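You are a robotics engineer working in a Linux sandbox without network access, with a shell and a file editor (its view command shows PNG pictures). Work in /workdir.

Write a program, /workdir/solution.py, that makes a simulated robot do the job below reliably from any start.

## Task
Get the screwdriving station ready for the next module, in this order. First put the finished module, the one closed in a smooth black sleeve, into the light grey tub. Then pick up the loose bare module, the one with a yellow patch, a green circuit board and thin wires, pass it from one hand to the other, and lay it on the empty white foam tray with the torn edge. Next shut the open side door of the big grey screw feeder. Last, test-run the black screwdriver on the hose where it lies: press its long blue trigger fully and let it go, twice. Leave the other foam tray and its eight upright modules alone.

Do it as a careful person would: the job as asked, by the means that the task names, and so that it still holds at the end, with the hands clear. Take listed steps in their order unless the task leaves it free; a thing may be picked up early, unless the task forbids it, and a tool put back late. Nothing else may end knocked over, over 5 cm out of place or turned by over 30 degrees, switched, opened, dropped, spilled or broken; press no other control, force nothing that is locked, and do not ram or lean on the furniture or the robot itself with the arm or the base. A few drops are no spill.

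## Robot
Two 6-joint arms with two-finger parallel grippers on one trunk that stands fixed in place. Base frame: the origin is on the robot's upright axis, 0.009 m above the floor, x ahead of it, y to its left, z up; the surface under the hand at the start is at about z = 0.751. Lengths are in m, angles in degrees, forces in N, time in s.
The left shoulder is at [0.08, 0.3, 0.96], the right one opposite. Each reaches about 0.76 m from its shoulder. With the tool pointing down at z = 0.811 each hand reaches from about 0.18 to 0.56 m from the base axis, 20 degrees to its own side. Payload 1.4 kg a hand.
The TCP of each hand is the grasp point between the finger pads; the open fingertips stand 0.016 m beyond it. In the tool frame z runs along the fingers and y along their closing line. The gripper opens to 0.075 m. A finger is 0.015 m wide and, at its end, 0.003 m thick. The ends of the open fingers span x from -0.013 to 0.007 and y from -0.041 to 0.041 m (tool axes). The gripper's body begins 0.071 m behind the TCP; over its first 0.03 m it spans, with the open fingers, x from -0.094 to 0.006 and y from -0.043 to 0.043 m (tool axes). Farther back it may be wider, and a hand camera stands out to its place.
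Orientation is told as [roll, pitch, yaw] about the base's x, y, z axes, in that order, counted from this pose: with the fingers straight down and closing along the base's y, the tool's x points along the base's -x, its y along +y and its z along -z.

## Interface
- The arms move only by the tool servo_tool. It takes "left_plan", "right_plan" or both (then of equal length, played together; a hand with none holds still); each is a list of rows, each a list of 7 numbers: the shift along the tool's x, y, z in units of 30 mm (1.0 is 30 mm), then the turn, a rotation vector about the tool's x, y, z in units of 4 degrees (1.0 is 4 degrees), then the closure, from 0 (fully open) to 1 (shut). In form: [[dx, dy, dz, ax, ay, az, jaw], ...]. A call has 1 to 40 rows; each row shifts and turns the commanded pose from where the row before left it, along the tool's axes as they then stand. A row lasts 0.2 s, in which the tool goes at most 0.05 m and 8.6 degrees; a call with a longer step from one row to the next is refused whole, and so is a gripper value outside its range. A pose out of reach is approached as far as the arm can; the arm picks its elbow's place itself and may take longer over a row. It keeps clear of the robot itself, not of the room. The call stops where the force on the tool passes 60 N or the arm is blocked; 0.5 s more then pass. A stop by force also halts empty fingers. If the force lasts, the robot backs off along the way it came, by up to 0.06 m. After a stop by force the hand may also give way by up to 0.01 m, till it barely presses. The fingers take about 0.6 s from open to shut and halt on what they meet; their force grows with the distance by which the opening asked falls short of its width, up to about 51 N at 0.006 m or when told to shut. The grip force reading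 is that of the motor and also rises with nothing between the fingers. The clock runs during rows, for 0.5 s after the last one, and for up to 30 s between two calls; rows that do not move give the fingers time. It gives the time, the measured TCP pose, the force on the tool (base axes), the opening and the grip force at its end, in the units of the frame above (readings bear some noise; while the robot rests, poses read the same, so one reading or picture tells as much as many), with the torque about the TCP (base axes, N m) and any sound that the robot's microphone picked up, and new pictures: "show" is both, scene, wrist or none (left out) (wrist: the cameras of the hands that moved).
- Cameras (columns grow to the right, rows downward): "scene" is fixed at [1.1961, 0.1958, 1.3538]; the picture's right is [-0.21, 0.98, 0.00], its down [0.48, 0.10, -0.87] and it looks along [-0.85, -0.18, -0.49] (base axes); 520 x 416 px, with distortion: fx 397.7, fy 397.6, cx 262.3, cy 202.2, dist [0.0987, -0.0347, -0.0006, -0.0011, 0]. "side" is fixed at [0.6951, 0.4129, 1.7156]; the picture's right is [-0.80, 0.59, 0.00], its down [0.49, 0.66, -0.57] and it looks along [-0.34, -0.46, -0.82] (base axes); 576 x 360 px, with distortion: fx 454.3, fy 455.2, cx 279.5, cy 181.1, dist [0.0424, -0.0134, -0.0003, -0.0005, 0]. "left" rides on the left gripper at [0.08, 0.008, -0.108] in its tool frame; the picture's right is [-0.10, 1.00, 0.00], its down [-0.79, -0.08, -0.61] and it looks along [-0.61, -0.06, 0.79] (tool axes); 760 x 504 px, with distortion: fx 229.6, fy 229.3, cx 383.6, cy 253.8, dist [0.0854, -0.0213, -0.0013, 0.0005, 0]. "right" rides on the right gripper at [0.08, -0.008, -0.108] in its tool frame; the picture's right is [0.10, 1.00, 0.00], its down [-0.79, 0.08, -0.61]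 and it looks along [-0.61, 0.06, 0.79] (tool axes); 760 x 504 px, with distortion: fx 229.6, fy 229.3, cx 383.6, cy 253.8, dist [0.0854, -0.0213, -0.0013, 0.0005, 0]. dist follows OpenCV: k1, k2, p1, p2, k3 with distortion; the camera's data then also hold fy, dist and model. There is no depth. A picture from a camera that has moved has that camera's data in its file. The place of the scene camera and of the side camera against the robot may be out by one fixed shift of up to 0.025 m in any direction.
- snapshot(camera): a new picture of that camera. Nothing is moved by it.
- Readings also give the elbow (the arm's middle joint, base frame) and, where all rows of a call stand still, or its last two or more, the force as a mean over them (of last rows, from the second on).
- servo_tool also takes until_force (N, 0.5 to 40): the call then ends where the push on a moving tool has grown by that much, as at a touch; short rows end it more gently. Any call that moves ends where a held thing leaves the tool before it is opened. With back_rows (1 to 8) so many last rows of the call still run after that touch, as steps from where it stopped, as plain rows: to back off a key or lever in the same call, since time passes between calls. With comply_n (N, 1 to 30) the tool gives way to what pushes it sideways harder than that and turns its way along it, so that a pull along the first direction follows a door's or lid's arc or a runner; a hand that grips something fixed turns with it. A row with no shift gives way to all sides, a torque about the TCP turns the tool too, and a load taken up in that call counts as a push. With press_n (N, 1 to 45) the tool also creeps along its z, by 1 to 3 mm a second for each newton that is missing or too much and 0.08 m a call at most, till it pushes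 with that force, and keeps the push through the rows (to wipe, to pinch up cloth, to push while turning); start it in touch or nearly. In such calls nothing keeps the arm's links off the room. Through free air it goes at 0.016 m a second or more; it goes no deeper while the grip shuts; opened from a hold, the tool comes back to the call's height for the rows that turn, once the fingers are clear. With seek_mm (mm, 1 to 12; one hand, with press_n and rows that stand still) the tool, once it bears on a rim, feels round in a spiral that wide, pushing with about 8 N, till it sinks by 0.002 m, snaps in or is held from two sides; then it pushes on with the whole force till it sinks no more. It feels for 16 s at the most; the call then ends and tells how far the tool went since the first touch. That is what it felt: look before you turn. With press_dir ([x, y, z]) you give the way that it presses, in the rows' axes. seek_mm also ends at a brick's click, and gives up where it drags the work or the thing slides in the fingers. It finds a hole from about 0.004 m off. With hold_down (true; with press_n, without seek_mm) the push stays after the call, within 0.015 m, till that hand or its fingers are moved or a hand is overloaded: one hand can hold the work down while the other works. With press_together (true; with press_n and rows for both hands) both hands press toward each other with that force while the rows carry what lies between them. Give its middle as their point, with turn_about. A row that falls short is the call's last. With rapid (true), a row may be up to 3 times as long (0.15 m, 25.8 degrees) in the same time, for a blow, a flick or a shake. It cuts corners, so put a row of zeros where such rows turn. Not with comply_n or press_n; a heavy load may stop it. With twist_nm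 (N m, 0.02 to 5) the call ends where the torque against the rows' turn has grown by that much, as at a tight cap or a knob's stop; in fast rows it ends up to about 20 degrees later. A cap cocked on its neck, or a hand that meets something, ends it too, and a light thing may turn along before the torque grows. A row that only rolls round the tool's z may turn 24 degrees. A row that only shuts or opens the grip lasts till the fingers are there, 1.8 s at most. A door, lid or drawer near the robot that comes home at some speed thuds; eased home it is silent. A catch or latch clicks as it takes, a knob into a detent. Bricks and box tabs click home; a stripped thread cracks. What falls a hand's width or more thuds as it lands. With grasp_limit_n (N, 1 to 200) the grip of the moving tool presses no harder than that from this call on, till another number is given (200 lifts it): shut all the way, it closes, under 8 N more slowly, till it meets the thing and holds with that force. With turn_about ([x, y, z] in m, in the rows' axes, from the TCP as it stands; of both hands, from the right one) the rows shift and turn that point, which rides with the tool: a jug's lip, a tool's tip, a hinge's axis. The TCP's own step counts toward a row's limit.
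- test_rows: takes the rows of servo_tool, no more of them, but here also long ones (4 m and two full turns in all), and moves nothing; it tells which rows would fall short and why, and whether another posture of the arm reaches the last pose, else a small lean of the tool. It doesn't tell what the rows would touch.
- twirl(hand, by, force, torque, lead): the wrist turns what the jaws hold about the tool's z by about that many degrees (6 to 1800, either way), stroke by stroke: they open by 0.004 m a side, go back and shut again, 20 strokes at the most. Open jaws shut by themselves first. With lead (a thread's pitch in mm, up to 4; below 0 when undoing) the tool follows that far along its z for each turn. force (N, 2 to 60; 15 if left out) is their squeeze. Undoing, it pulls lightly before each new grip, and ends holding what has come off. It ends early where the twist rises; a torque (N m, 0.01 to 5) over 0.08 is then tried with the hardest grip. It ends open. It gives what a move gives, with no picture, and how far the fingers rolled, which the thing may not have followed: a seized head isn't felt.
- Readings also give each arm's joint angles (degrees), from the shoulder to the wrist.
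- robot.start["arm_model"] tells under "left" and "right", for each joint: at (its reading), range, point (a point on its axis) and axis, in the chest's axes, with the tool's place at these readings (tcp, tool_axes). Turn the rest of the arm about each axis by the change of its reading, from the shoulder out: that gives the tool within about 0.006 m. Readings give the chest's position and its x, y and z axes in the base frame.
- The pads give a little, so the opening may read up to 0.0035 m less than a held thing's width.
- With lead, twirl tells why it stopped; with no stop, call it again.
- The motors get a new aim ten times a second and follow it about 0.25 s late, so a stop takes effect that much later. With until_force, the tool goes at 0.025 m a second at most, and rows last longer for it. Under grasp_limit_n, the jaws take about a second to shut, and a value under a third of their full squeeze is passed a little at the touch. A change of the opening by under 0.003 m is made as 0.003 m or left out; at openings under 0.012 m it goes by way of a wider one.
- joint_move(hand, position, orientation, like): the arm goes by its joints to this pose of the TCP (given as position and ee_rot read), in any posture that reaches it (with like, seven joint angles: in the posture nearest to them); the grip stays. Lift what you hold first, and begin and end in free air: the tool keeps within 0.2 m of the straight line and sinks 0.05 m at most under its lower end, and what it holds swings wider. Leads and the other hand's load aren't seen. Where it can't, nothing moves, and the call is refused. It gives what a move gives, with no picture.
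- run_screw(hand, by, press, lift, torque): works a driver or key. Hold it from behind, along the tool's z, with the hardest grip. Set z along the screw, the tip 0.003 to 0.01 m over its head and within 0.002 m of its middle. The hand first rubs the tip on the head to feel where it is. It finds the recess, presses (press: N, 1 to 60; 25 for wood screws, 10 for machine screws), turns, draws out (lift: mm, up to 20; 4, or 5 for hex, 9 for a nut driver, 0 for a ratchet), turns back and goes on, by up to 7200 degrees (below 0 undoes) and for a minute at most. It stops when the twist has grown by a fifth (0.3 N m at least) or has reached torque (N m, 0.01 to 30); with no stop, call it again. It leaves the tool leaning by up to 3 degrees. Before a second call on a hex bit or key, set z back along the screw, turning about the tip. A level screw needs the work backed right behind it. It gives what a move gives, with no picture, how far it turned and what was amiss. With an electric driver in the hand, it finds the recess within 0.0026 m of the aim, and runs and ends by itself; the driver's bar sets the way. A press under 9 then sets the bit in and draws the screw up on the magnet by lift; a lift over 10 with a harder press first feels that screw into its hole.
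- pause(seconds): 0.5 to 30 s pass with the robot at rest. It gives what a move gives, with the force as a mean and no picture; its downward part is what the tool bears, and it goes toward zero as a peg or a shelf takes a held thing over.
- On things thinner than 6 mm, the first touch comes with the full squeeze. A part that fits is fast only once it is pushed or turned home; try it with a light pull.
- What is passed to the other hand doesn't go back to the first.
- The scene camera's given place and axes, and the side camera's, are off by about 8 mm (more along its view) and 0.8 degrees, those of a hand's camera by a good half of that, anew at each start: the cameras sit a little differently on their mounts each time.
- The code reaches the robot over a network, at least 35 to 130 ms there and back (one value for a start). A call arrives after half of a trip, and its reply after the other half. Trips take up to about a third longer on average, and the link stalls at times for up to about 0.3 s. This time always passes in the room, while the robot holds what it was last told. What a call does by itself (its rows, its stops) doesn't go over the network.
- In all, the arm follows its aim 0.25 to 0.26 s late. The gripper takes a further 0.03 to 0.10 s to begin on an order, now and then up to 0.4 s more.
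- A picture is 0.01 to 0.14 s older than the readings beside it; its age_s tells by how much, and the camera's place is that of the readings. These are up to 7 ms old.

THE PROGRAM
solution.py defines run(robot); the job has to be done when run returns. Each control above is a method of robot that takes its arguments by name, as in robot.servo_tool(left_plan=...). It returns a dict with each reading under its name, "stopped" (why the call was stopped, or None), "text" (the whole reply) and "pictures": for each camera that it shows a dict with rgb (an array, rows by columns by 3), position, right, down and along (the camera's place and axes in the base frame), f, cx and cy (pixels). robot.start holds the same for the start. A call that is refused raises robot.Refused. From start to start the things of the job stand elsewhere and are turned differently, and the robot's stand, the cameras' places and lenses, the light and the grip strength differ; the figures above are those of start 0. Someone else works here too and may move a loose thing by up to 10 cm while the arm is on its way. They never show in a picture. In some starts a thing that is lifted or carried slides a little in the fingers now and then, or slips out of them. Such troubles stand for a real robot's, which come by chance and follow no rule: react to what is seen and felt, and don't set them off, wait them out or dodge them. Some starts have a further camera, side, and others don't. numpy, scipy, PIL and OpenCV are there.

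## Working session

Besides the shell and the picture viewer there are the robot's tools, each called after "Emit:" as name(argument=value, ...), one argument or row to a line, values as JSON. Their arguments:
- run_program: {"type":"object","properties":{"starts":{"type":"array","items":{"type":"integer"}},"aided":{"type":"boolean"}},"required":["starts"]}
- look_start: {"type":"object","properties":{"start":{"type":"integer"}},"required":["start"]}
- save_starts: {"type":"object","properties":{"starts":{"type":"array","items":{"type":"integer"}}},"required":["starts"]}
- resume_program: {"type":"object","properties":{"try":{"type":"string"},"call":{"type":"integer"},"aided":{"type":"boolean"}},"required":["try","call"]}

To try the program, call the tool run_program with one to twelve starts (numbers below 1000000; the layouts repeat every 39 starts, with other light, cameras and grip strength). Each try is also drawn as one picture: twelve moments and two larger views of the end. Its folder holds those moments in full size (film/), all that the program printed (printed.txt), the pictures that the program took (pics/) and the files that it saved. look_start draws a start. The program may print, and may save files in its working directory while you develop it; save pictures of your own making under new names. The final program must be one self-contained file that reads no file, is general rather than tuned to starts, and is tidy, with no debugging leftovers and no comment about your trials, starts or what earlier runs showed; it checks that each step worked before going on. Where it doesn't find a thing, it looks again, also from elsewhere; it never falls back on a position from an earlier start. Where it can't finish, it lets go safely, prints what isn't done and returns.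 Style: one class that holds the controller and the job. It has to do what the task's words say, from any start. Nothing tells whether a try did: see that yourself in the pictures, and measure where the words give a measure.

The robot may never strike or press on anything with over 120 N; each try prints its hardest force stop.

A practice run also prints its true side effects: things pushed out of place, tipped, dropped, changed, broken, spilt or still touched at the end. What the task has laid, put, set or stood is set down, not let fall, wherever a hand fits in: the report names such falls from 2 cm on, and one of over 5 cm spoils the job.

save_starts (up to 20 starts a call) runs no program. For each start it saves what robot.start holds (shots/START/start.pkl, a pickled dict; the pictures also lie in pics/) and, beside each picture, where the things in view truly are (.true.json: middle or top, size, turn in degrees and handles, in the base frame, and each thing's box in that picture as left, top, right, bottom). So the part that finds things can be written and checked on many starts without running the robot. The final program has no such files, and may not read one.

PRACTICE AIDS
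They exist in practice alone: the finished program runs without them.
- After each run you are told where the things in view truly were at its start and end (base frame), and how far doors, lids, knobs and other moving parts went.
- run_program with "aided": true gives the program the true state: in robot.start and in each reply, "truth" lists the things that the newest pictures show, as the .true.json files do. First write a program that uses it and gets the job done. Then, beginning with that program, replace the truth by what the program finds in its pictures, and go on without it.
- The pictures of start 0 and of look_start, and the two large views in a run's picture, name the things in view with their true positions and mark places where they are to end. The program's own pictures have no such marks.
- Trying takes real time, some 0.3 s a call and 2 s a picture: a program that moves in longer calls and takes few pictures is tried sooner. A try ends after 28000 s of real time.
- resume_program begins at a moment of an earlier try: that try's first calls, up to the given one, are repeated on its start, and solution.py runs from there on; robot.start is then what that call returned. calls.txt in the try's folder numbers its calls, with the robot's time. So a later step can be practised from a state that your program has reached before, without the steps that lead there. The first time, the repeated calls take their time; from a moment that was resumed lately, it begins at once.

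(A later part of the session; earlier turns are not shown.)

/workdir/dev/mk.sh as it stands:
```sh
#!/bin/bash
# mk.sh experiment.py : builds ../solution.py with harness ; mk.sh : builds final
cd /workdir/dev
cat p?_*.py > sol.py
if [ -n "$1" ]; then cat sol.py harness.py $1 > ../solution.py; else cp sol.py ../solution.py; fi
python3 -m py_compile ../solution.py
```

```bash
cd /workdir/dev && cat p5_job.py
```

```text
    # ---------------------------------------------------------------- planning grasps

    @staticmethod
    def holds(name, pose, grips, tilts=(-30, -15, 0, 10, 20, 30, 40, 48)):
        """Ways to take a module with the fingers closing level: the tool's poses, from square
        to skewed, and how the module then lies in the tool. The tilts are in degrees."""
        holds = []
        for (point, axis, width, cost), side, tilt in product(grips, (-1, 1), np.radians(tilts)):
            if abs(pose[2, axis]) < 0.5:
                spot = moved(pose, np.array([point]) / 1000)[0] + 0.002 * UP
                heading = bearing(pose[:3, axis]) + side * np.pi / 2
                tools = frame(spot, aim(heading + SKEWS, tilt)) @ frame(-PAD)
                holds.append(SimpleNamespace(name=name, tools=tools, width=width / 1000, cost=cost,
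                                             carried=inverse(tools[0]) @ pose))
        return holds

    def giving_holds(self, pose):
        """The giver takes the bare module by its board, leaning away from the head."""
        holds = self.holds("bare module", pose, [BY_BOARD], [48])
        return [hold for hold in holds if hold.carried[2, 0] < -0.6]

    def receiving_holds(self, pose, tilts=(64,)):
        """The receiver takes it by the head, from the other end."""
        holds = self.holds("bare module", pose, [BY_HEAD], tilts)
        return [hold for hold in holds if hold.carried[2, 0] > 0.3]

    def plan_pick(self, hand, hold):
        """The cost of picking a module up with a hold, and the tool's pose for it."""
        stops = [(hand, raised(hold.tools, height)) for height in (0, HOVER / 2, HOVER)]
        touch = ("bench", "low clutter", "tray", hold.name)
        cost, best = self.cheapest(hold.cost + 3 * abs(SKEWS), stops, hold.width + 0.02, touch)
        return cost, hold.tools[best]

    def plan_drop(self, hand, hold, spots, costs, floor=0.0, giver=None):
        """The cost of laying a module flat on the best of these spots, and the tool's pose for it.
        If a giver is named, the module must then lie so that this hand can take it to give it."""
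        heading, tilt = combinations(HEADINGS, np.radians(np.r_[-30:45:10, 44:61:4]))
        tools = frame(axes=aim(heading, tilt))
        lean = np.arccos(abs((tools @ hold.carried)[:, 2, 2]).clip(0, 1))
        pose, spot = combinations(np.flatnonzero(lean < 0.5), range(len(spots)))
        if not len(pose):
            return np.inf, None
        outline = np.vstack([moved(hold.carried, corners(hold.name)), APEX])
        tools = tools[pose]
        lowest = moved(tools, outline)[..., 2].min(1)
        tools[:, :2, 3] = spots[spot] - moved(tools, outline).mean(1)[:, :2]
        tools[:, 2, 3] = self.bench + floor + 0.001 - lowest
        stops = [(hand, tools), (hand, raised(tools, HOVER - floor))]
        if giver:
            lying = tools @ hold.carried
            lying = frame(lying[:, :3, 3], turn(2, bearing(lying[:, :3, 0])))
            taking = lying @ inverse(self.giving_holds(np.eye(4))[0].carried)
            stops += [(giver, taking), (giver, raised(taking))]
        touch = ("bench", "tray" if floor else "bench", hold.name)
        cost, best = self.cheapest(costs[spot] + 4 * lean[pose], stops, hold.width + 0.014, touch)
        return cost, tools[best]

    def plan_delivery(self, hand, hold):
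        """Plans to lay a module where it belongs, as near the middle as may be."""
        holder, floor = self.things[HOLDERS[hold.name]], FLOORS[HOLDERS[hold.name]]
        offsets = np.stack(combinations(*[np.arange(-4, 5) * 0.01] * 2), -1)
        offsets = offsets[norm(offsets) < floor.leeway]
        spots = holder[:2, 3] + offsets @ holder[:2, :2].T
        return self.plan_drop(hand, hold, spots, (norm(offsets) / 0.02) ** 2, floor.height)

    def free_spots(self, name):
        """Spots of bare bench among the things of the job, and a cost for each that grows with
        the distance from the named module and with the nearness of all else."""
        spots = GRID[::20, ::20].reshape(-1, 2)
        known = np.vstack([moved(pose, corners(thing)) for thing, pose in self.things.items()])
        outline = cv2.convexHull(known[:, :2].astype(np.float32))
        inside = [cv2.pointPolygonTest(outline, tuple(spot), True) > -0.04 for spot in spots]
        room = self.room(spots, name).min(0)
        free = inside & (room > 0.045)
        away = norm(spots[free] - self.things[name][:2, 3])
        return spots[free], 2 * away + 5 * np.exp(-room[free] / 0.03)

    def plan_transfer(self, name, hands, plan_drop):
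        """The best hand, hold and tool pose to pick a module up so that it can be laid down."""
        least, plan = np.inf, None
        for hand, hold in product(hands, self.holds(name, self.things[name], GRIPS[name])):
            cost, tool = self.plan_pick(hand, hold)
            if cost < least:
                cost += plan_drop(hand, hold)[0]
            if cost < least:
                least, plan = cost, (hand, hold, tool)
        return plan

    # ---------------------------------------------------------------- handling

    def reach_down(self, hand, hold, tool):
        """Sets the open fingers around a module, after a last look at it from just above.
        Leaning fingers come down a little short, so that they don't land on it."""
        self.arms[hand].opening = hold.width + 0.04
        self.travel(hand, raised(tool))
        tool = self.confirm(hand, hold.name) @ tool
        short = frame(tool[:3, 2] * (-0.005, -0.005, 0)) @ tool
        self.arms[hand].opening, self.moved_at[hold.name] = hold.width + 0.02, len(self.views)
        self.slide(hand, raised(short, 0.024))
        self.settle(hand, raised(short, 0.024), 0.0025)
        self.slide(hand, short, 0.04)
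        require(self.settle(hand, tool) < 0.006, f"the fingers didn't get around the {hold.name}")

    def is_holding(self, hand):
        """Tells by their opening whether the fingers still hold their load."""
        return self.width(hand) > self.arms[hand].load.width / 4

    def check_load(self, hand):
        """Makes sure that the load is still in the hand. If not, it will be looked for below."""
        name = self.arms[hand].load.name
        if not self.is_holding(hand):
            self.unload(hand)
            raise RuntimeError(f"the {name} is not in the {hand} hand")

    def unload(self, hand):
        """Notes that the load has left the hand."""
        arm = self.arms[hand]
        pose = self.tool(hand) @ arm.load.carried
        pose[2, 3] = min(pose[2, 3], self.bench + 0.02)
        self.note(arm.load.name, pose)
        self.moved_at[arm.load.name] = len(self.views)
        arm.load = None

    def grip(self, hand, hold):
        """Shuts the fingers on a module and checks their opening against its width."""
        self.set_fingers(hand, 0)
        self.hold_still(hand, 3)
        self.trace("grip", hand, self.width(hand), hold.width)
        if not -0.007 < self.width(hand) - hold.width < 0.009:
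            self.set_fingers(hand, hold.width + 0.02)
            raise RuntimeError(f"the fingers didn't close on the {hold.name}")
        self.arms[hand].load = hold
        self.solids.pop(hold.name, None)

    def pick(self, hand, hold, tool):
        self.reach_down(hand, hold, tool)
        self.grip(hand, hold)
        self.slide(hand, raised(self.tool(hand)))
        self.check_load(hand)

    def lay_down(self, hand, plan, holder=None):
        """Carries the load to a planned pose, on the bench or in a holder, and lets it go."""
        (cost, tool), load = plan, self.arms[hand].load
        require(cost < np.inf, f"the {hand} hand can't lay the {load.name} down")
        height = HOVER - (FLOORS[holder].height if holder else 0)
        self.travel(hand, raised(tool, height))
        self.check_load(hand)
        if holder:
            correction = self.confirm(hand, holder) @ tool - tool
            tool = frame(correction[:3, 3]) @ tool
        self.settle(hand, raised(tool, height), 0.004)
        self.slide(hand, tool, 0.04)
        self.settle(hand, tool, 0.003)
        self.check_load(hand)
        require(self.tool(hand)[2, 3] < tool[2, 3] + 0.012, f"the {load.name} didn't come down")
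        self.set_fingers(hand, self.width(hand) + 0.014)
        self.unload(hand)
        self.slide(hand, raised(self.tool(hand), height))

    def lay_aside(self, hand, giver=None):
        load = self.arms[hand].load
        self.lay_down(hand, self.plan_drop(hand, load, *self.free_spots(load.name), giver=giver))

    def deliver(self, hand):
        """Lays the load where it belongs, or on the bench if this hand can't get there."""
        load = self.arms[hand].load
        self.locate(HOLDERS[load.name])
        plan = self.plan_delivery(hand, load)
        if plan[0] < np.inf:
            self.lay_down(hand, plan, HOLDERS[load.name])
        else:
            self.lay_aside(hand)

    def nudge_toward(self, name, taker):
        """Slides a module toward a hand that can't reach it, with one finger of the other."""
        hand, choices = OTHER[taker], []
        for hold, side in product(self.holds(name, self.things[name], GRIPS[name]), (-1, 1)):
            ends = hold.tools @ frame((0, 0.08 * side, 0))
            costs = 3 * abs(SKEWS) + 30 * norm(ends[:, :2, 3] - self.arms[taker].base[:2])
            stops = [(hand, poses) for poses in (raised(hold.tools), hold.tools, ends)]
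            cost, best = self.cheapest(costs, stops, hold.width + 0.02, ("bench", name))
            choices.append((cost, hold, hold.tools[best], side))
        cost, hold, tool, side = min(choices, key=lambda choice: choice[0])
        require(cost < np.inf, f"no hand can get at the {name}")
        self.reach_down(hand, hold, tool)
        self.slide(hand, self.tool(hand) @ frame((0, 0.08 * side, 0)), 0.04)
        self.slide(hand, self.tool(hand) @ frame((0, -0.008 * side, 0)), 0.04)
        self.note(name, self.tool(hand) @ hold.carried)
        self.slide(hand, raised(self.tool(hand)))

    def take_to_give(self):
        """Picks the bare module up with a hand whose partner reaches the tray. Where it doesn't
        lie right for that, it is only turned or brought nearer for the next try."""
        name, received = "bare module", self.receiving_holds(np.eye(4))[0]
        onward = {hand: self.plan_delivery(OTHER[hand], received)[0] for hand in SIDE}
        giver = min(onward, key=onward.get)
        require(onward[giver] < np.inf, "no hand reaches the tray")
        choices = [(*self.plan_pick(hand, hold), hand, hold)
                   for hand, hold in product(SIDE, self.giving_holds(self.things[name]))]
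        choices = [choice for choice in choices
                   if choice[0] < np.inf and onward[choice[2]] < onward[giver] + 2]
        if choices:
            _, tool, hand, hold = min(choices, key=lambda choice: choice[0] + onward[choice[2]])
            self.pick(hand, hold, tool)
            return
        spots = self.free_spots(name)
        plan = self.plan_transfer(name, [giver],
                                  lambda hand, hold: self.plan_drop(hand, hold, *spots, giver=hand))
        if plan:
            self.pick(*plan)
            self.lay_aside(giver, giver)
        else:
            self.nudge_toward(name, giver)

    def present(self, giver):
        """Holds the bare module out low over the bench, where both hands get at it easily."""
        load, receiver = self.arms[giver].load, OTHER[giver]
        spots, costs = self.free_spots(load.name)
        spot, heading = combinations(range(len(spots)), HEADINGS)
        places = np.c_[spots[spot], np.full(len(spot), self.bench + HOVER + 0.011)]
        gives = frame(places, aim(heading, np.radians(48))) @ frame(-PAD)
        module = frame(axes=aim(0, np.radians(48))) @ load.carried
        takes = gives @ load.carried @ inverse(self.receiving_holds(module)[0].carried)
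        stops = [(hand, drawn_back(tools, length)) for length in (0, 0.05)
                 for hand, tools in ((giver, gives), (receiver, takes))]
        cost, best = self.cheapest(0.3 * costs[spot], stops, 0.055, least=0.012, parked=True)
        require(cost < np.inf, "there is no place to pass the module")
        self.travel(giver, gives[best])
        self.check_load(giver)

    def hand_over(self, giver):
        """The other hand looks at the module, takes it by the head, and the giver lets go."""
        self.present(giver)
        load, receiver = self.arms[giver].load, OTHER[giver]
        parts, first = SHAPES[load.name].parts, len(self.views)
        self.look(giver)
        pose = self.tool(giver) @ load.carried
        self.arms[receiver].opening = FULL_OPENING
        for _ in range(2):
            self.look_at(pose[:3, 3], UP - 0.6 * pose[:3, 0], [receiver])
        for standoff in (0.045, 0):
            pose, score = self.fit(parts, self.views[first:], pose[None],
                                   (0.004, 0.004, 0.004, 0.1, 0.1, 0.15), 24)
            self.trace("in hand", round(score, 2), to_vector(inverse(self.tool(giver) @ load.carried) @ pose))
            require(score > 0.35, "the module is not to be seen in the hand")
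            holds = self.receiving_holds(pose, range(56, 81, 3))
            require(holds, "the module has rolled over in the hand")
            tools = np.array([hold.tools[0] for hold in holds])
            stops = [(receiver, drawn_back(tools, length)) for length in (0, 0.045)]
            cost, best = self.cheapest(0.3 * np.arange(len(holds)), stops, 0.058, ("hand",))
            require(cost < np.inf, "the other hand can't get at the module")
            if standoff:
                self.travel(receiver, drawn_back(tools[best], standoff))
                self.settle(receiver, drawn_back(tools[best], standoff), 0.003)
                self.look(receiver)
        self.arms[receiver].opening = 0.058
        self.slide(receiver, tools[best], 0.04)
        require(self.settle(receiver, tools[best]) < 0.006, "the other hand didn't get there")
        self.grip(receiver, holds[best])
        self.receiver, self.arms[giver].load = receiver, None
        self.set_fingers(giver, 0.018)
        self.slide(giver, drawn_back(self.tool(giver), 0.05), 0.04)
        self.check_load(receiver)

    def press(self, hand, way, clicks, surplus, most):
        """Presses ever harder with the fingertips, up to the most force, until there have been
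        more clicks than the given number; then harder by a surplus factor, and eases off.

        The soft joints press by lagging behind their aims. Far out, a firm push takes more lag
        than the robot will hold, so there its last part is one quick row in and one back.
        """
        arm, joints, tool = self.arms[hand], self.joints(hand), self.tool(hand)
        levers, forces = self.leverage(hand, joints), np.arange(0, most, 0.25)
        # A stretched arm draws inward as it gives, which a slant outward makes up for.
        slant = np.interp(norm(levers @ way / JOINT_STIFFNESS @ levers), (0.005, 0.011), (0, 0.11))
        push = way + slant * turn(2, bearing(tool[:3, 3] - arm.base))[:, 0]
        bent = self.tool(hand, joints + np.outer(forces, levers @ push / JOINT_STIFFNESS))
        aims, step, enough = bent @ inverse(tool) @ arm.sent, 0, forces[-1]
        while True:
            if self.clicks > clicks:
                enough = min(enough, round(surplus * forces[step] + 5))
            gone, asked = (norm((pose - tool)[:3, 3]) for pose in (self.tool(hand), bent[step]))
            if forces[step] >= enough or gone > 0.012 + 0.08 * asked:
                break
            steady = rows_between(self.read_pose(hand), aims) < LONGEST_LAG
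            onward = sum(steady & (forces <= min(forces[step] + 3, enough))) - 1
            if onward <= step:
                hardest = aims[(rows_between(aims[step], aims) < 3) & (forces <= enough)][-1]
                self.send(hand, [hardest, hardest, aims[step]], rapid=True)
                break
            step = onward
            if not self.send(hand, [aims[step]] * 3):
                break
        if not self.reading["stopped"]:
            self.send(hand, aims[np.linspace(step, 0, 6, dtype=int)])

    def back_off(self):
        """After a setback: frees both hands and notes a load that is gone."""
        for hand, arm in self.arms.items():
            if self.clearance(hand, self.joints(hand))[0] < 0.015:
                tool = self.tool(hand)
                escapes = np.array([raised(drawn_back(tool, back), up) for back, up in
                                    ((0, 0.04), (0.03, 0.03), (0.05, 0))])
                cost, best = self.cheapest(np.zeros(3), [(hand, escapes)], least=-0.005, parked=False)
                if cost < np.inf:
                    self.slide(hand, escapes[best])
            if arm.load and not self.is_holding(hand):
                self.unload(hand)

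    # ---------------------------------------------------------------- the job

    def carrier(self):
        return next((hand for hand, arm in self.arms.items() if arm.load), None)

    def survey(self):
        if not self.views:
            self.calibrate()
        self.map_clutter()
        self.locate("screwdriver", closely=False)
        self.locate("feeder", closely=False)
        self.solids["door"] = [block(*DOOR_SWEEP, self.things["feeder"] @ HINGE)]
        for name in ("tray", "tub", *HOLDERS):
            self.locate(name, closely=name in FLOORS)
        self.map_clutter()
        return True

    def stow_sleeved_module(self):
        name = "sleeved module"
        if not self.carrier():
            self.locate(name)
            if self.is_in_holder(name):
                return True
            plan = self.plan_transfer(name, SIDE, self.plan_delivery)
            if not plan:
                tub = self.things["tub"][:3, 3]
                self.nudge_toward(name, min(SIDE, key=lambda hand: norm(self.arms[hand].base - tub)))
                return False
            self.pick(*plan)
        self.deliver(self.carrier())
        return False

    def pass_bare_module(self):
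        name = "bare module"
        if not self.carrier():
            self.locate(name)
            if not self.receiver:
                self.take_to_give()
            elif self.is_in_holder(name):
                return True
            else:
                plan = self.plan_transfer(name, [self.receiver], self.plan_delivery)
                require(plan, f"the {self.receiver} hand can't get at the {name}")
                self.pick(*plan)
        hand = self.carrier()
        if hand and not self.receiver:
            if self.arms[hand].load.width < 0.01:
                self.hand_over(hand)
            else:
                self.lay_aside(hand, hand)
        if self.receiver:
            self.deliver(self.receiver)
        return False

    def shut_door(self):
        """Pushes the door along its arc with the shut fingertips until its catch clicks."""
        angle = self.see_door()
        if (self.door_clicked and angle < 0.2) or (self.door_pushes > 1 and angle < 0.06):
            return True
        require(self.door_pushes < 4, "the door doesn't stay shut")
        hinge = self.things["feeder"] @ HINGE
        heading, tilt, roll, radius, height, lead = combinations(
            np.radians(np.arange(-130, -19, 10)), np.radians([30, 45, 60, 75, 90]),
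            np.radians([-90, -45, 0, 45, 90]), [0.075, 0.095, 0.11], [0.19, 0.25], [0.25, 0.45, 0.7])
        axes = hinge[:3, :3] @ aim(heading, tilt, roll)

        def on_arc(angles):
            tips = hinge @ frame(axes=turn(2, -angles)) @ frame(np.c_[-radius, 0 * radius, height])
            return frame(tips[:, :3, 3], axes) @ frame(-APEX)

        starts, ajar = max(angle, 0) + lead, self.solids["door"]
        costs = (1 + axes[:, :, 2] @ hinge[:3, 1] + 15 * abs(radius - 0.095) + abs(lead - 0.45)
                 + 0.1 * abs(roll))
        choices = []
        for hand in SIDE:
            joints, reached = self.solve(hand, on_arc(starts))
            self.solids["door"] = ajar
            reached[reached] = self.clearance(hand, joints[reached], 0, parked=True) > 0.012
            self.solids["door"] = [block(*box, hinge) for box in DOOR_BOXES]
            stops = [(hand, on_arc(share * starts)) for share in (-0.04, 0.3, 0.6, 1)]
            choices.append((*self.cheapest(np.where(reached, costs, np.inf), stops, 0,
                                           ("door", "feeder")), hand))
        self.solids["door"] = ajar
        cost, best, hand = min(choices)
        require(cost < np.inf, "no hand can get at the door")
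        self.trace("door plan", hand, round(cost, 2), np.degrees([heading[best], tilt[best], roll[best]]), radius[best], height[best], lead[best])
        swing = [*np.linspace(starts[best], 0.1, 14), 0.07, 0.04, 0.01, -0.02, -0.05]
        arc = np.array([on_arc(np.full(len(starts), angle))[best] for angle in swing])
        self.set_fingers(hand, 0, 10)
        self.travel(hand, arc[0])
        clicks, path = self.clicks, self.solve(hand, arc)[0]
        for stretch in np.split(path, range(14, len(path))):
            if not self.follow(hand, stretch, 0.04) or self.clicks > clicks:
                break
        else:
            self.press(hand, -hinge[:3, 1], clicks, 1, 14 + 8 * self.door_pushes)
        self.door_pushes += 1
        self.door_clicked |= self.clicks > clicks
        self.solids["door"] = [block(*box, hinge) for box in DOOR_BOXES]
        self.follow(hand, path[12::-1], 0.1)
        self.arms[hand].opening = FULL_OPENING
        return False

    def test_screwdriver(self):
        """Presses the trigger down with the shut fingertips, past its click, and lets it go.
        The hand stands as upright as it can, with its camera looking along the trigger."""
        self.locate("screwdriver")
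        heading, tilt, roll = combinations(HEADINGS, np.radians(np.arange(0, 61, 2)),
                                           np.radians([0, -90, 90]))
        driver, axes, choices = self.things["screwdriver"], aim(heading, tilt, roll), []
        spot = moved(driver, TRIGGER_END + np.outer(np.minimum(tilt, 0.6), (0.004, 0.004, 0)))
        lowest = TIP_MIDDLE + np.clip(-0.03 * axes[:, 2], -TIP_HALF, TIP_HALF)
        tools = frame(spot, axes) @ frame(-lowest)
        for hand, arm in self.arms.items():
            sight = (raised(tools, 0.04) @ arm.mount)[:, :3, 3] - spot
            swivel = self.solve(hand, tools)[0][:, 4] - np.pi / 2
            costs = 6 * tilt + 2 * abs(swivel) + 2 * abs(sight @ driver[:3, 1] / sight[:, 2])
            stops = [(hand, raised(tools, height)) for height in (-0.004, 0.04)]
            choices.append((*self.cheapest(costs, stops, 0, ["screwdriver"]), hand))
        cost, best, hand = min(choices)
        require(cost < np.inf, "no hand can get at the trigger")
        self.trace("trigger plan", hand, round(cost, 2), np.degrees([heading[best], tilt[best], roll[best]]))
        self.arms[hand].opening = 0.04
        self.travel(hand, raised(tools[best], 0.04))
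        tool = self.confirm(hand, "screwdriver") @ tools[best]
        self.set_fingers(hand, 0, 10)
        while self.test_runs < 2:
            self.slide(hand, raised(tool, 0.01), 0.04)
            require(self.settle(hand, raised(tool, 0.01), 0.002) < 0.009,
                    "the fingers didn't get over the trigger")
            clicks = self.clicks
            self.slide(hand, raised(tool, -0.002), 0.02)
            self.press(hand, -UP, clicks, 1.3, HARDEST_PUSH)
            self.test_runs += self.clicks > clicks
            self.slide(hand, raised(tool, 0.04), 0.04)
            self.get_in_step(hand)
            require(self.clicks > clicks, "the trigger didn't click")
        return True

    def attempt(self, action):
        """Runs an action and gives its result. A setback is noted and gives None."""
        try:
            return action()
        except (RuntimeError, self.robot.Refused) as setback:
            print(f"Setback: {setback}.")
            self.setbacks.append(str(setback))
            return None

    def persist(self, step):
        """Repeats a step until it finds its work done, or until the same setback keeps coming."""
        self.setbacks = []
        for _ in range(16):
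            done = self.attempt(step)
            if done:
                return True
            if done is None:
                self.attempt(self.back_off)
                if self.setbacks.count(self.setbacks[-1]) > 4:
                    break
        return False

    def empty_hands(self):
        if self.carrier():
            self.lay_aside(self.carrier())
        return True

    def finish(self):
        """Sets down what a hand still holds and takes both hands clear."""
        self.attempt(self.back_off)
        self.persist(self.empty_hands)
        for hand in (*SIDE, *SIDE):
            self.attempt(lambda: self.park(hand))

    def work(self):
        steps = [(self.survey, "find the things of the job"),
                 (self.stow_sleeved_module, "put the sleeved module into the tub"),
                 (self.pass_bare_module, "pass the bare module over and lay it on the tray"),
                 (self.shut_door, "shut the feeder's door"),
                 (self.test_screwdriver, "test-run the screwdriver twice")]
        while steps and self.persist(steps[0][0]):
            steps.pop(0)
        self.finish()
        print("Not done: " + "; ".join(task for _, task in steps) if steps else "The job is done.")


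def run(robot):
    Station(robot).work()
```

```bash
cd /workdir/dev && ./mk.sh x6.py && python3 -m pyflakes sol.py 2>&1 | head; cat rev.py; cat harness.py
```

```text
python3.13: No module named pyflakes
from rl import *
import re
for d in sys.argv[1:]:
  for D in sorted(glob.glob(f'/workdir/runs/{d}')):
    if not os.path.exists(D+'/log.pkl'): continue
    L=pickle.load(open(D+'/log.pkl','rb'));print('==',os.path.basename(D));last='';ev=[];vals={}
    for l in open(D+'/say.txt'):
        if l[0]=='[': last=l.split(']')[0][1:]
        if '!!' in l or 'REFUSED' in l or 'nudge' in l: ev.append(f'{last}:{l.strip()[:110]}')
        m=re.match(r'\s+(confirm \w+|in holder \w+|holding|in hand|door|grip) (?:module |left |right )?([-\d.]+)(?: ([-\d.]+))?',l)
        if m: vals.setdefault(m[1].replace('confirm ','c.').replace('in holder ','h.')[:7],[]).append(('%.0f'%(float(m[2])*1000) if m[1]=='grip' else '%.2g'%float(m[2]))+('/%.0f'%float(m[3]) if m[1][0]=='c' else '/%.2f'%float(l.split()[4]) if m[1]=='door' else ''))
    print('  ','; '.join(k+' '+','.join(v[:8]) for k,v in vals.items()))
    for e in ev[:12]: print('  ',e)
    T={};o=[]
    for i,(n,r,kw,st) in enumerate(L):
        st=[s for s in st if s not in('g','call','send','follow','persist','work','main','run','go','go_alone')];tag=f'{i}:'+'>'.join(st[-3:])
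        if n in('servo_tool','joint_move') and 'refused' not in r:
            h=kw.get('hand') or ('left' if 'left_plan' in kw else 'right')
            heard=[l[7:] for l in r['text'].splitlines() if l.startswith('heard')]
            if r['stopped'] or 'out of reach' in r['text']: o.append(f"{tag} {h[0]} STOP {str(r['stopped'])[:50]}")
            elif norm(r[h+'_force'])>16 and 'press' not in st: o.append(f"{tag} {h[0]} F{norm(r[h+'_force']):.0f}")
            if heard and not('press' in st and 'test_screwdriver' in st): o.append(f'{tag} {heard}')
        for k,t in tr(r).items():
            if k in T and 'module' not in k and 'door' not in k and not any(w in k for w in ('trigger','crumb','screw tube','direction sw','hose')) and norm(np.subtract(t['centre'],T[k]))>.0025: o.append(f"{tag} {k} moved {norm(np.subtract(t['centre'],T[k]))*1000:.0f}");T[k]=t['centre']
            T.setdefault(k,t['centre'])
    print('  ',' | '.join(o[:14]))


# ======== dev harness
import pickle, time, traceback
def say(*a):
    with np.printoptions(precision=4, suppress=True, linewidth=200):
        print(*a, file=open('say.txt', 'a'))
_print = print
def print(*a, **k):
    if k or not str(a[0]).startswith('Setback'): _print(*a, **k)
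class Rec:
    def __init__(s, robot):
        s.r = robot; s.start = robot.start; s.Refused = robot.Refused; s.log = []; s.add('start', {}, robot.start)
    def add(s, name, kw, r):
        r = dict(r)
        if r.get('pictures'):
            r['pictures'] = {k: {a: (cv2.imencode('.png', b[:, :, ::-1])[1] if a == 'rgb' else b) for a, b in p.items()} for k, p in r['pictures'].items()}
        st = [f.name for f in traceback.extract_stack()[:-2] if f.name not in ('<module>',)]
        s.log.append((name, r, kw, st[-7:]))
    def __getattr__(s, name):
        def call(**kw):
            try: r = getattr(s.r, name)(**kw)
            except s.Refused as e:
                say('REFUSED', name, e); s.add(name, kw, {'refused': str(e)}); raise
            s.add(name, kw, r); return r
        return call
def run(robot):
    rec = Rec(robot); st = Station(rec); t = time.process_time()
    try: main(st, rec)
    finally:
        pickle.dump(rec.log, open('log.pkl', 'wb'))
        pickle.dump(dict(arms=st.arms, bench=st.bench, things=st.things, solids=st.solids, moved_at=st.moved_at, matches=st.matches, views=[{k: (np.packbits(x) if k in ('free', 'mat') else x) for k, x in vars(v).items() if not (isinstance(x, (np.ndarray, dict)) and k not in ('free', 'mat') and (isinstance(x, dict) or x.size > 1000))} for v in st.views]), open('state.pkl', 'wb'))
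```

Emit:
run_program(
  starts=[84,364,453,406,247,320],
  aided=true,
)

```text
start 84: the program ran to its end; ended at 328 s after 162 calls; force stops 0; side effects: none; picture: runs/030_start84/film.png
truly, at the start (base frame, m): sleeved module middle [0.437, -0.017, 0.767], turned -61.0 degrees; pass tub middle [0.479, 0.243, 0.777], turned 100.0 degrees; electronics module middle [0.32, 0.088, 0.768], turned -147.0 degrees; torn foam tray middle [0.675, 0.124, 0.766], turned -58.0 degrees; separator door middle [0.705, -0.126, 0.973], turned to 33.0 degrees (shut 0.0, open 110.0); screwdriver trigger middle [0.522, -0.181, 0.801], turned to -0.0 degrees (shut 0.0, open 3.0); screwdriver direction switch middle [0.472, -0.216, 0.799], slid to -0.004 (shut -0.004, open 0.004); clear screw tube middle [0.583, -0.178, 0.822]; screwdriver hose bundle middle [0.597, -0.294, 0.766]; auto-feed screwdriver middle [0.564, -0.131, 0.781], turned -141.0 degrees; tape strip middle [0.624, 0.196, 0.759], turned -92.0 degrees; round sticker middle [0.672, 0.259, 0.759], turned -21.0 degrees; feeder power switch middle [0.661, -0.298, 1.074], turned to 24.0 degrees (shut -24.0, open 24.0); vibration dial middle [0.689, -0.228, 1.067], turned to 0.0 degrees (shut -110.0, open 110.0); counter reset button middle [0.73, -0.287, 1.06], slid to -0.0 (shut 0.0, open 0.002); screw feeder middle [0.793, -0.276, 0.909], turned -175.0 degrees
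truly, at the end (base frame, m): sleeved module middle [0.477, 0.242, 0.772], turned 10.0 degrees; pass tub middle [0.479, 0.243, 0.777], turned 100.0 degrees; electronics module middle [0.684, 0.141, 0.782], turned 11.0 degrees; torn foam tray middle [0.675, 0.124, 0.766], turned -58.0 degrees; separator door middle [0.699, -0.161, 0.973], turned to 0.0 degrees (shut 0.0, open 110.0); screwdriver trigger middle [0.522, -0.181, 0.801], turned to -0.0 degrees (shut 0.0, open 3.0); screwdriver direction switch middle [0.472, -0.216, 0.799], slid to -0.004 (shut -0.004, open 0.004)
truly, parts that move: separator door turns from 0 (shut) to 110 (open) degrees: 33 at the start, 0 to 33 on the way, 0 at the end; screwdriver trigger turns from 0 (shut) to 3 (open) degrees: -0 at the start, -0 to 3.4 on the way, -0 at the end; screwdriver direction switch slides from -4 (shut) to 4 (open) mm: -4 at the start, -4 to -4 on the way, -4 at the end; feeder power switch turns from -24 (shut) to 24 (open) degrees: 24 at the start, 24 to 24 on the way, 24 at the end; vibration dial turns from -110 (shut) to 110 (open) degrees: 0 at the start, 0 to 0 on the way, -0 at the end; counter reset button slides from 0 (shut) to 2 (open) mm: -0 at the start, -0 to -0 on the way, -0 at the end; manual feed button slides from 0 (shut) to 2 (open) mm: -0 at the start, -0 to -0 on the way, -0 at the end; change bit button slides from 0 (shut) to 2 (open) mm: -0 at the start, -0 to -0 on the way, -0 at the end
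The job is done.

start 364: the program ran to its end; ended at 333 s after 169 calls; force stops 0; side effects: none; picture: runs/030_start364/film.png
truly, at the start (base frame, m): sleeved module middle [0.328, -0.193, 0.769], turned -66.0 degrees; pass tub middle [0.402, -0.016, 0.776], turned -75.0 degrees; electronics module middle [0.264, -0.033, 0.769], turned -124.0 degrees; torn foam tray middle [0.604, -0.068, 0.768], turned 9.0 degrees; separator door middle [0.594, -0.311, 0.974], turned to 45.4 degrees (shut 0.0, open 110.0); screwdriver trigger middle [0.4, -0.363, 0.803], turned to -0.0 degrees (shut 0.0, open 3.0); screwdriver direction switch middle [0.347, -0.394, 0.8], slid to -0.004 (shut -0.004, open 0.004); auto-feed screwdriver middle [0.445, -0.316, 0.782], turned -146.0 degrees; clear screw tube middle [0.461, -0.364, 0.823]; screwdriver hose bundle middle [0.457, -0.483, 0.768]; round sticker middle [0.583, 0.064, 0.761], turned -26.0 degrees; vibration dial middle [0.563, -0.423, 1.069], turned to 0.0 degrees (shut -110.0, open 110.0); module holder middle [0.564, 0.577, 0.774], turned -93.0 degrees; tape strip middle [0.531, 0.005, 0.761], turned -96.0 degrees; feeder power switch middle [0.53, -0.491, 1.075], turned to 24.0 degrees (shut -24.0, open 24.0); screw feeder middle [0.663, -0.479, 0.91], turned -179.0 degrees
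truly, at the end (base frame, m): sleeved module middle [0.402, -0.017, 0.773], turned 12.0 degrees; pass tub middle [0.402, -0.016, 0.776], turned -75.0 degrees; electronics module middle [0.61, -0.062, 0.783], turned -48.0 degrees; torn foam tray middle [0.604, -0.068, 0.768], turned 9.0 degrees; separator door middle [0.577, -0.356, 0.974], turned to -0.0 degrees (shut 0.0, open 110.0); screwdriver trigger middle [0.4, -0.363, 0.803], turned to -0.0 degrees (shut 0.0, open 3.0); screwdriver direction switch middle [0.347, -0.394, 0.8], slid to -0.004 (shut -0.004, open 0.004); clear screw tube middle [0.461, -0.364, 0.823]; screwdriver hose bundle middle [0.457, -0.483, 0.768]; auto-feed screwdriver middle [0.445, -0.316, 0.782], turned -146.0 degrees; feeder power switch middle [0.53, -0.491, 1.075], turned to 24.0 degrees (shut -24.0, open 24.0); vibration dial middle [0.563, -0.423, 1.069], turned to -0.0 degrees (shut -110.0, open 110.0); counter reset button middle [0.599, -0.484, 1.062], slid to -0.0 (shut 0.0, open 0.002); screw feeder middle [0.663, -0.479, 0.91], turned -179.0 degrees
truly, parts that move: separator door turns from 0 (shut) to 110 (open) degrees: 45.4 at the start, -0 to 45.4 on the way, -0 at the end; screwdriver trigger turns from 0 (shut) to 3 (open) degrees: -0 at the start, -0 to 3.4 on the way, -0 at the end; screwdriver direction switch slides from -4 (shut) to 4 (open) mm: -4 at the start, -4 to -4 on the way, -4 at the end; vibration dial turns from -110 (shut) to 110 (open) degrees: 0 at the start, 0 to 0 on the way, -0 at the end; feeder power switch turns from -24 (shut) to 24 (open) degrees: 24 at the start, 24 to 24 on the way, 24 at the end; counter reset button slides from 0 (shut) to 2 (open) mm: -0 at the start, -0 to -0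 on the way, -0 at the end; manual feed button slides from 0 (shut) to 2 (open) mm: -0 at the start, -0 to -0 on the way, -0 at the end; change bit button slides from 0 (shut) to 2 (open) mm: -0 at the start, -0 to -0 on the way, -0 at the end
The job is done.

start 453: the program ran to its end; ended at 1019 s after 257 calls; force stops 0; side effects: module was dropped, not set down; picture: runs/030_start453/film.png
truly, at the start (base frame, m): sleeved module middle [0.335, -0.152, 0.773], turned -58.0 degrees; pass tub middle [0.495, 0.119, 0.782], turned -96.0 degrees; electronics module middle [0.333, -0.017, 0.773], turned -154.0 degrees; torn foam tray middle [0.684, 0.038, 0.771], turned -58.0 degrees; separator door middle [0.61, -0.243, 0.978], turned to 33.0 degrees (shut 0.0, open 110.0); screwdriver trigger middle [0.431, -0.31, 0.807], turned to -0.0 degrees (shut 0.0, open 3.0); screwdriver direction switch middle [0.383, -0.348, 0.804], slid to -0.004 (shut -0.004, open 0.004); auto-feed screwdriver middle [0.469, -0.257, 0.786], turned -138.0 degrees; clear screw tube middle [0.492, -0.302, 0.827]; round sticker middle [0.552, 0.139, 0.764], turned -18.0 degrees; screwdriver hose bundle middle [0.514, -0.426, 0.772]; tape strip middle [0.509, 0.073, 0.764], turned -88.0 degrees; vibration dial middle [0.601, -0.346, 1.072], turned to 0.0 degrees (shut -110.0, open 110.0); feeder power switch middle [0.578, -0.418, 1.079], turned to 24.0 degrees (shut -24.0, open 24.0); module holder middle [0.461, 0.644, 0.78], turned -85.0 degrees; reject tub middle [0.684, 0.535, 0.782], turned -84.0 degrees
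truly, at the end (base frame, m): sleeved module middle [0.498, 0.119, 0.777], turned -10.0 degrees; pass tub middle [0.495, 0.119, 0.782], turned -96.0 degrees; electronics module middle [0.629, -0.012, 0.781], turned -45.0 degrees; torn foam tray middle [0.684, 0.038, 0.771], turned -58.0 degrees; separator door middle [0.61, -0.243, 0.978], turned to 33.0 degrees (shut 0.0, open 110.0); screwdriver trigger middle [0.431, -0.31, 0.807], turned to -0.0 degrees (shut 0.0, open 3.0); screwdriver direction switch middle [0.383, -0.348, 0.804], slid to -0.004 (shut -0.004, open 0.004); clear screw tube middle [0.492, -0.302, 0.827]; module holder middle [0.461, 0.644, 0.78], turned -85.0 degrees; screwdriver hose bundle middle [0.514, -0.426, 0.772]; auto-feed screwdriver middle [0.469, -0.257, 0.786], turned -138.0 degrees; feeder power switch middle [0.578, -0.418, 1.079], turned to 24.0 degrees (shut -24.0, open 24.0); vibration dial middle [0.601, -0.346, 1.072], turned to 0.0 degrees (shut -110.0, open 110.0); counter reset button middle [0.645, -0.402, 1.066], slid to -0.0 (shut 0.0, open 0.002)
truly, parts that move: separator door turns from 0 (shut) to 110 (open) degrees: 33 at the start, 33 to 33 on the way, 33 at the end; screwdriver trigger turns from 0 (shut) to 3 (open) degrees: -0 at the start, -0 to -0 on the way, -0 at the end; screwdriver direction switch slides from -4 (shut) to 4 (open) mm: -4 at the start, -4 to -4 on the way, -4 at the end; vibration dial turns from -110 (shut) to 110 (open) degrees: 0 at the start, 0 to 0 on the way, 0 at the end; feeder power switch turns from -24 (shut) to 24 (open) degrees: 24 at the start, 24 to 24 on the way, 24 at the end; counter reset button slides from 0 (shut) to 2 (open) mm: -0 at the start, -0 to -0 on the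 way, -0 at the end; manual feed button slides from 0 (shut) to 2 (open) mm: -0 at the start, -0 to -0 on the way, -0 at the end; change bit button slides from 0 (shut) to 2 (open) mm: -0 at the start, -0 to -0 on the way, -0 at the end
Not done: pass the bare module over and lay it on the tray; shut the feeder's door; test-run the screwdriver twice

start 406: the program ran to its end; ended at 354 s after 188 calls; force stops 0; side effects: none; picture: runs/030_start406/film.png
truly, at the start (base frame, m): sleeved module middle [0.352, -0.131, 0.766], turned -63.0 degrees; pass tub middle [0.538, 0.168, 0.773], turned -10.0 degrees; electronics module middle [0.351, 0.083, 0.766], turned 116.0 degrees; torn foam tray middle [0.758, -0.078, 0.764], turned 113.0 degrees; separator door middle [0.621, -0.24, 0.971], turned to 40.0 degrees (shut 0.0, open 110.0); screwdriver trigger middle [0.433, -0.297, 0.8], turned to -0.0 degrees (shut 0.0, open 3.0); screwdriver direction switch middle [0.382, -0.331, 0.797], slid to -0.004 (shut -0.004, open 0.004); auto-feed screwdriver middle [0.476, -0.248, 0.779], turned -143.0 degrees; clear screw tube middle [0.494, -0.295, 0.82]; screwdriver hose bundle middle [0.507, -0.419, 0.765]; round sticker middle [0.595, 0.138, 0.757], turned -23.0 degrees; tape strip middle [0.545, 0.077, 0.757], turned -93.0 degrees; feeder power switch middle [0.569, -0.418, 1.072], turned to 24.0 degrees (shut -24.0, open 24.0); vibration dial middle [0.599, -0.349, 1.065], turned to 0.0 degrees (shut -110.0, open 110.0); counter reset button middle [0.638, -0.408, 1.059], slid to -0.0 (shut 0.0, open 0.002); screw feeder middle [0.702, -0.399, 0.907], turned -176.0 degrees
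truly, at the end (base frame, m): sleeved module middle [0.536, 0.163, 0.77], turned 71.0 degrees; pass tub middle [0.538, 0.168, 0.773], turned -10.0 degrees; electronics module middle [0.741, -0.089, 0.78], turned -1.0 degrees; torn foam tray middle [0.758, -0.078, 0.764], turned 113.0 degrees; separator door middle [0.61, -0.282, 0.971], turned to 0.0 degrees (shut 0.0, open 110.0); screwdriver trigger middle [0.433, -0.297, 0.8], turned to -0.0 degrees (shut 0.0, open 3.0); screwdriver direction switch middle [0.382, -0.331, 0.797], slid to -0.004 (shut -0.004, open 0.004); screwdriver hose bundle middle [0.507, -0.419, 0.765]; clear screw tube middle [0.494, -0.295, 0.82]; feeder power switch middle [0.569, -0.418, 1.072], turned to 24.0 degrees (shut -24.0, open 24.0); auto-feed screwdriver middle [0.476, -0.248, 0.779], turned -143.0 degrees; vibration dial middle [0.599, -0.349, 1.065], turned to -0.0 degrees (shut -110.0, open 110.0); module holder middle [0.55, 0.65, 0.772], turned -90.0 degrees; counter reset button middle [0.638, -0.408, 1.059], slid to -0.0 (shut 0.0, open 0.002)
truly, parts that move: separator door turns from 0 (shut) to 110 (open) degrees: 40 at the start, -0 to 40 on the way, 0 at the end; screwdriver trigger turns from 0 (shut) to 3 (open) degrees: -0 at the start, -0 to 3.4 on the way, -0 at the end; screwdriver direction switch slides from -4 (shut) to 4 (open) mm: -4 at the start, -4 to -4 on the way, -4 at the end; feeder power switch turns from -24 (shut) to 24 (open) degrees: 24 at the start, 24 to 24 on the way, 24 at the end; vibration dial turns from -110 (shut) to 110 (open) degrees: 0 at the start, 0 to 0 on the way, -0 at the end; counter reset button slides from 0 (shut) to 2 (open) mm: -0 at the start, -0 to -0 on the way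, -0 at the end; manual feed button slides from 0 (shut) to 2 (open) mm: -0 at the start, -0 to -0 on the way, -0 at the end; change bit button slides from 0 (shut) to 2 (open) mm: -0 at the start, -0 to -0 on the way, -0 at the end
The job is done.

start 247: the program ran to its end; ended at 337 s after 163 calls; force stops 0; side effects: none; picture: runs/030_start247/film.png
truly, at the start (base frame, m): sleeved module middle [0.328, -0.193, 0.769], turned -66.0 degrees; pass tub middle [0.402, -0.016, 0.776], turned -75.0 degrees; electronics module middle [0.264, -0.033, 0.769], turned -124.0 degrees; torn foam tray middle [0.604, -0.068, 0.768], turned 9.0 degrees; separator door middle [0.594, -0.311, 0.974], turned to 45.4 degrees (shut 0.0, open 110.0); screwdriver trigger middle [0.4, -0.363, 0.803], turned to -0.0 degrees (shut 0.0, open 3.0); screwdriver direction switch middle [0.347, -0.394, 0.8], slid to -0.004 (shut -0.004, open 0.004); auto-feed screwdriver middle [0.445, -0.316, 0.782], turned -146.0 degrees; clear screw tube middle [0.461, -0.364, 0.823]; screwdriver hose bundle middle [0.457, -0.483, 0.768]; round sticker middle [0.583, 0.064, 0.761], turned -26.0 degrees; vibration dial middle [0.563, -0.423, 1.069], turned to 0.0 degrees (shut -110.0, open 110.0); module holder middle [0.564, 0.577, 0.774], turned -93.0 degrees; tape strip middle [0.531, 0.005, 0.761], turned -96.0 degrees; feeder power switch middle [0.53, -0.491, 1.075], turned to 24.0 degrees (shut -24.0, open 24.0); screw feeder middle [0.663, -0.479, 0.91], turned -179.0 degrees
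truly, at the end (base frame, m): 
truly, parts that move: separator door turns from 0 (shut) to 110 (open) degrees: 45.4 at the start, 45.4 to 45.4 on the way, 45.4 at the end; screwdriver trigger turns from 0 (shut) to 3 (open) degrees: -0 at the start, -0 to -0 on the way, -0 at the end; screwdriver direction switch slides from -4 (shut) to 4 (open) mm: -4 at the start, -4 to -4 on the way, -4 at the end; vibration dial turns from -110 (shut) to 110 (open) degrees: 0 at the start, 0 to 0 on the way, 0 at the end; feeder power switch turns from -24 (shut) to 24 (open) degrees: 24 at the start, 24 to 24 on the way, 24 at the end; counter reset button slides from 0 (shut) to 2 (open) mm: -0 at the start, -0 to -0 on the way, -0 at the end; manual feed button slides from 0 (shut) to 2 (open) mm: -0 at the start, -0 to -0 on the way, -0 at the end; change bit button slides from 0 (shut) to 2 (open) mm: -0 at the start, -0 to -0 on the way, -0 at the end
The job is done.

start 320: the program ran to its end; ended at 589 s after 157 calls; force stops 0; side effects: module tipped; picture: runs/030_start320/film.png
truly, at the start (base frame, m): sleeved module middle [0.347, -0.113, 0.775], turned -58.0 degrees; pass tub middle [0.381, 0.233, 0.783], turned 33.0 degrees; electronics module middle [0.448, 0.013, 0.775], turned -167.0 degrees; torn foam tray middle [0.684, 0.06, 0.773], turned 73.0 degrees; separator door middle [0.627, -0.195, 0.98], turned to 43.7 degrees (shut 0.0, open 110.0); screwdriver trigger middle [0.443, -0.272, 0.809], turned to -0.0 degrees (shut 0.0, open 3.0); screwdriver direction switch middle [0.395, -0.31, 0.806], slid to -0.004 (shut -0.004, open 0.004); auto-feed screwdriver middle [0.482, -0.219, 0.788], turned -138.0 degrees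; clear screw tube middle [0.504, -0.265, 0.829]; round sticker middle [0.565, 0.176, 0.767], turned -18.0 degrees; screwdriver hose bundle middle [0.53, -0.381, 0.774]; tape strip middle [0.521, 0.11, 0.767], turned -88.0 degrees; feeder power switch middle [0.59, -0.381, 1.081], turned to 24.0 degrees (shut -24.0, open 24.0); vibration dial middle [0.613, -0.309, 1.075], turned to 0.0 degrees (shut -110.0, open 110.0); screw feeder middle [0.72, -0.35, 0.916], turned -171.0 degrees; counter reset button middle [0.657, -0.365, 1.068], slid to -0.0 (shut 0.0, open 0.002)
truly, at the end (base frame, m): sleeved module middle [0.379, 0.232, 0.779], turned -60.0 degrees; pass tub middle [0.381, 0.233, 0.783], turned 33.0 degrees; electronics module middle [0.489, 0.008, 0.798], turned -18.0 degrees; torn foam tray middle [0.684, 0.06, 0.773], turned 73.0 degrees; separator door middle [0.627, -0.195, 0.98], turned to 43.7 degrees (shut 0.0, open 110.0); screwdriver trigger middle [0.443, -0.272, 0.809], turned to -0.0 degrees (shut 0.0, open 3.0); screwdriver direction switch middle [0.395, -0.31, 0.806], slid to -0.004 (shut -0.004, open 0.004); screwdriver hose bundle middle [0.53, -0.381, 0.774]; clear screw tube middle [0.504, -0.265, 0.829]; module holder middle [0.474, 0.681, 0.783], turned -85.0 degrees; auto-feed screwdriver middle [0.482, -0.219, 0.788], turned -138.0 degrees; feeder power switch middle [0.59, -0.381, 1.081], turned to 24.0 degrees (shut -24.0, open 24.0); vibration dial middle [0.613, -0.309, 1.075], turned to 0.0 degrees (shut -110.0, open 110.0)
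truly, parts that move: separator door turns from 0 (shut) to 110 (open) degrees: 43.7 at the start, 43.7 to 43.7 on the way, 43.7 at the end; screwdriver trigger turns from 0 (shut) to 3 (open) degrees: -0 at the start, -0 to -0 on the way, -0 at the end; screwdriver direction switch slides from -4 (shut) to 4 (open) mm: -4 at the start, -4 to -4 on the way, -4 at the end; feeder power switch turns from -24 (shut) to 24 (open) degrees: 24 at the start, 24 to 24 on the way, 24 at the end; vibration dial turns from -110 (shut) to 110 (open) degrees: 0 at the start, 0 to 0 on the way, 0 at the end; counter reset button slides from 0 (shut) to 2 (open) mm: -0 at the start, -0 to -0 on the way, -0 at the end; manual feed button slides from 0 (shut) to 2 (open) mm: -0 at the start, -0 to -0 on the way, -0 at the end; change bit button slides from 0 (shut) to 2 (open) mm: -0 at the start, -0 to -0 on the way, -0 at the end
Not done: pass the bare module over and lay it on the tray; shut the feeder's door; test-run the screwdriver twice
```

```bash
cd /workdir/dev && python3 rev.py '030*'; ls ../runs/030_start247; tail -30 ../runs/030_start247/say.txt | cut -c1-200
```

```text
== 030_start247
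   c.sleev -0.64/25,0.82/1,0.68/3; h.sleev 0.3,0.26,2.1; grip 34,35,2,35; c.tub 0.76/4; c.bare 0.57/3; in hand 0.91,0.89; c.tray 0.87/7; h.bare 1.8; door 42/1.07,-3/0.00,-4/1.08; c.screw 0.93/4
   :!! fault mode 0 ('sleeved module', None, 'travel', 1)
   37 v15 t62:!! the sleeved module is not where it was None
   54 v19 t112:!! FAULT at 55 9 20
   54 v19 t112:!! the sleeved module is not in the left hand None
   86:reach_down>settle>servo_tool r F19 | 87:reach_down>settle>servo_tool r F25 | 126:attempt>shut_door>servo_tool ['click']
== 030_start320
   c.sleev 0.83/0; grip 32,2,35; c.tub 0.92/2; h.sleev 1.8; c.bare 0.41/2; in hand 0.91,0.92; h.bare 0.48,0.48,0.43,0.47,0.48,0.56,0.56,0.54
   :!! fault mode 2 ('bare module', False, 'travel', 1)
   86 v25 t168:!! FAULT at 88 8 18
   86 v25 t168:!! the bare module is not in the left hand None
   88 v25 t180:!! the bare module is nowhere to be seen None
   114 v36 t325:!! the bare module is nowhere to be seen None
   95:locate>look_at>servo_tool l F17
== 030_start364
   c.sleev 0.83/2; grip 35,1,2,35; c.tub 0.75/3; h.sleev 2.1; c.bare 0.47/3,0.51/3; h.bare 0,2.6; in hand 0.87,0.83; c.tray 0.9/4; door 42/1.17,-4/0.00,2/0.94; c.screw 0.92/1
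   :!! fault mode 3 ('bare module', True, 'pick', 1)
   63 v19 t118:!! FAULT at 75 2 6
   63 v19 t118:!! the bare module is not in the right hand None
   72:reach_down>settle>servo_tool r F17 | 126:attempt>shut_door>servo_tool ['click']
== 030_start406
   c.sleev 0.83/1; grip 33,2,2,34; c.tub 0.85/9; h.sleev 2.1; h.bare 0,0,1.3; c.bare 0.41/4,0.43/4; in hand 0.89,0.78; c.tray 0.89/8; door 37/1.09,3/1.12; c.screw 0.88/3
   :!! fault mode 4 ('bare module', True, 'travel', 0)
   80 v24 t156:!! FAULT at 81 3 8
   80 v24 t156:!! the bare module is not in the left hand None
   39:look_closely>look_at>servo_tool l F18 | 136:attempt>shut_door>servo_tool ['click']
== 030_start453
   c.sleev 0.84/0; grip 34,3,35; c.tub 0.81/6; h.sleev 1.4; c.bare 0.26/2,0.51/22,0.77/12,0.77/9; in hand 0.94,0.93; c.tray 0.91/4; h.bare 0.45,0.5,0.62,0.68,0.68,0.68,0.69,0.71
   :!! fault mode 5 ('bare module', False, 'travel', 2)
   90 v25 t177:!! FAULT at 92 14 20
   90 v25 t177:!! the bare module is not in the left hand None
   98 v26 t198:!! the bare module is nowhere to be seen None
   130 v40 t356:!! the bare module is not where it was None
   132 v41 t366:!! the bare module is nowhere to be seen None
   160 v52 t529:!! the bare module is nowhere to be seen None
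   191 v65 t704:!! the bare module is not where it was None
   198 v68 t726:!! the bare module is not where it was None
   200 v69 t734:!! the bare module is nowhere to be seen None
   230 v81 t897:!! the bare module is nowhere to be seen None
   
== 030_start84
   c.sleev 0.84/1; grip 34,2,35,34; c.tub 0.85/7; h.sleev 1.8; c.bare 0.39/2,0.84/1; in hand 0.87,0.87; h.bare 0.32,0.34,0.54,0.55,0.55,2.1; c.tray 0.85/5; door 30/1.04,-3/1.13; c.screw 0.91/1
   :!! fault mode 2 ('bare module', False, 'travel', 1)
   86 v25 t164:!! FAULT at 88 8 18
   86 v25 t164:!! the bare module is not in the left hand None
   116:look_closely>look_at>servo_tool l F18 | 129:attempt>shut_door>servo_tool l F18 | 130:attempt>shut_door>servo_tool ['click']
calls.txt
film
film.png
log.pkl
pics
printed.txt
say.txt
solution.py
state.pkl
[75 v23 t159] locate sleeved module
   in holder sleeved module 2.1266497753137346
[79 v25 t165] locate bare module
   cand bare module [ 0.274 -0.018] 1.2 0.81 1.2
[79 v25 t165] pick right
   confirm bare module 0.57 3.4 0.99
   grip right 0.0018 0.002
[90 v26 t184] hand_over right
   in hand 0.91 [0.0015 0.0015 0.002  0.0229 0.0349 0.0083]
   in hand 0.89 [ 0.0014  0.0007  0.0021  0.0718  0.0097 -0.0689]
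   grip left 0.0347 0.034
[106 v30 t211] locate tray
   cand tray [ 0.596 -0.066] 0.94 0.94 1.31
[106 v30 t211] lay_down left tray
   confirm tray 0.87 6.7 0.88
[112 v31 t228] locate bare module
   in holder bare module 1.819208733784412
[116 v33 t234] shut_door
   door 42.0 0.01 0.0 1.0702066 [0.  0.  0.  0.2 0.3 0.3 0.3 0.2 0.6 1.1 0.8 0.2 0.  0.  0.  0.  0.  0.  0.  0.  0.  0.  0. ]
   door plan right 0.88 [-50.  60.  90.] 0.095 0.25 0.45
[127 v35 t262] shut_door
   door -3.0000000000000004 0.0 0.0 0.0 [0. 0. 0. 0. 0. 0. 0. 0. 0. 0. 0. 0. 0. 0. 0. 0. 0. 0. 0. 0. 0. 0. 0.]
   door -4.0 0.002 0.0 1.0833621 [1.1 1.  0.7 0.2 0.1 0.1 0.  0.  0.  0.  0.  0.  0.  0.  0.  0.  0.  0.  0.  0.  0.  0.  0. ]
[134 v38 t279] test_screwdriver
[134 v38 t279] locate screwdriver
   cand screwdriver [ 0.404 -0.36 ] 0.88 0.79 1.14
   trigger plan right 1.64 [10.  0. 90.]
   confirm screwdriver 0.93 4.3 0.69
[161 v39 t329] finish
cpu 59.720144671 389792 231188
```

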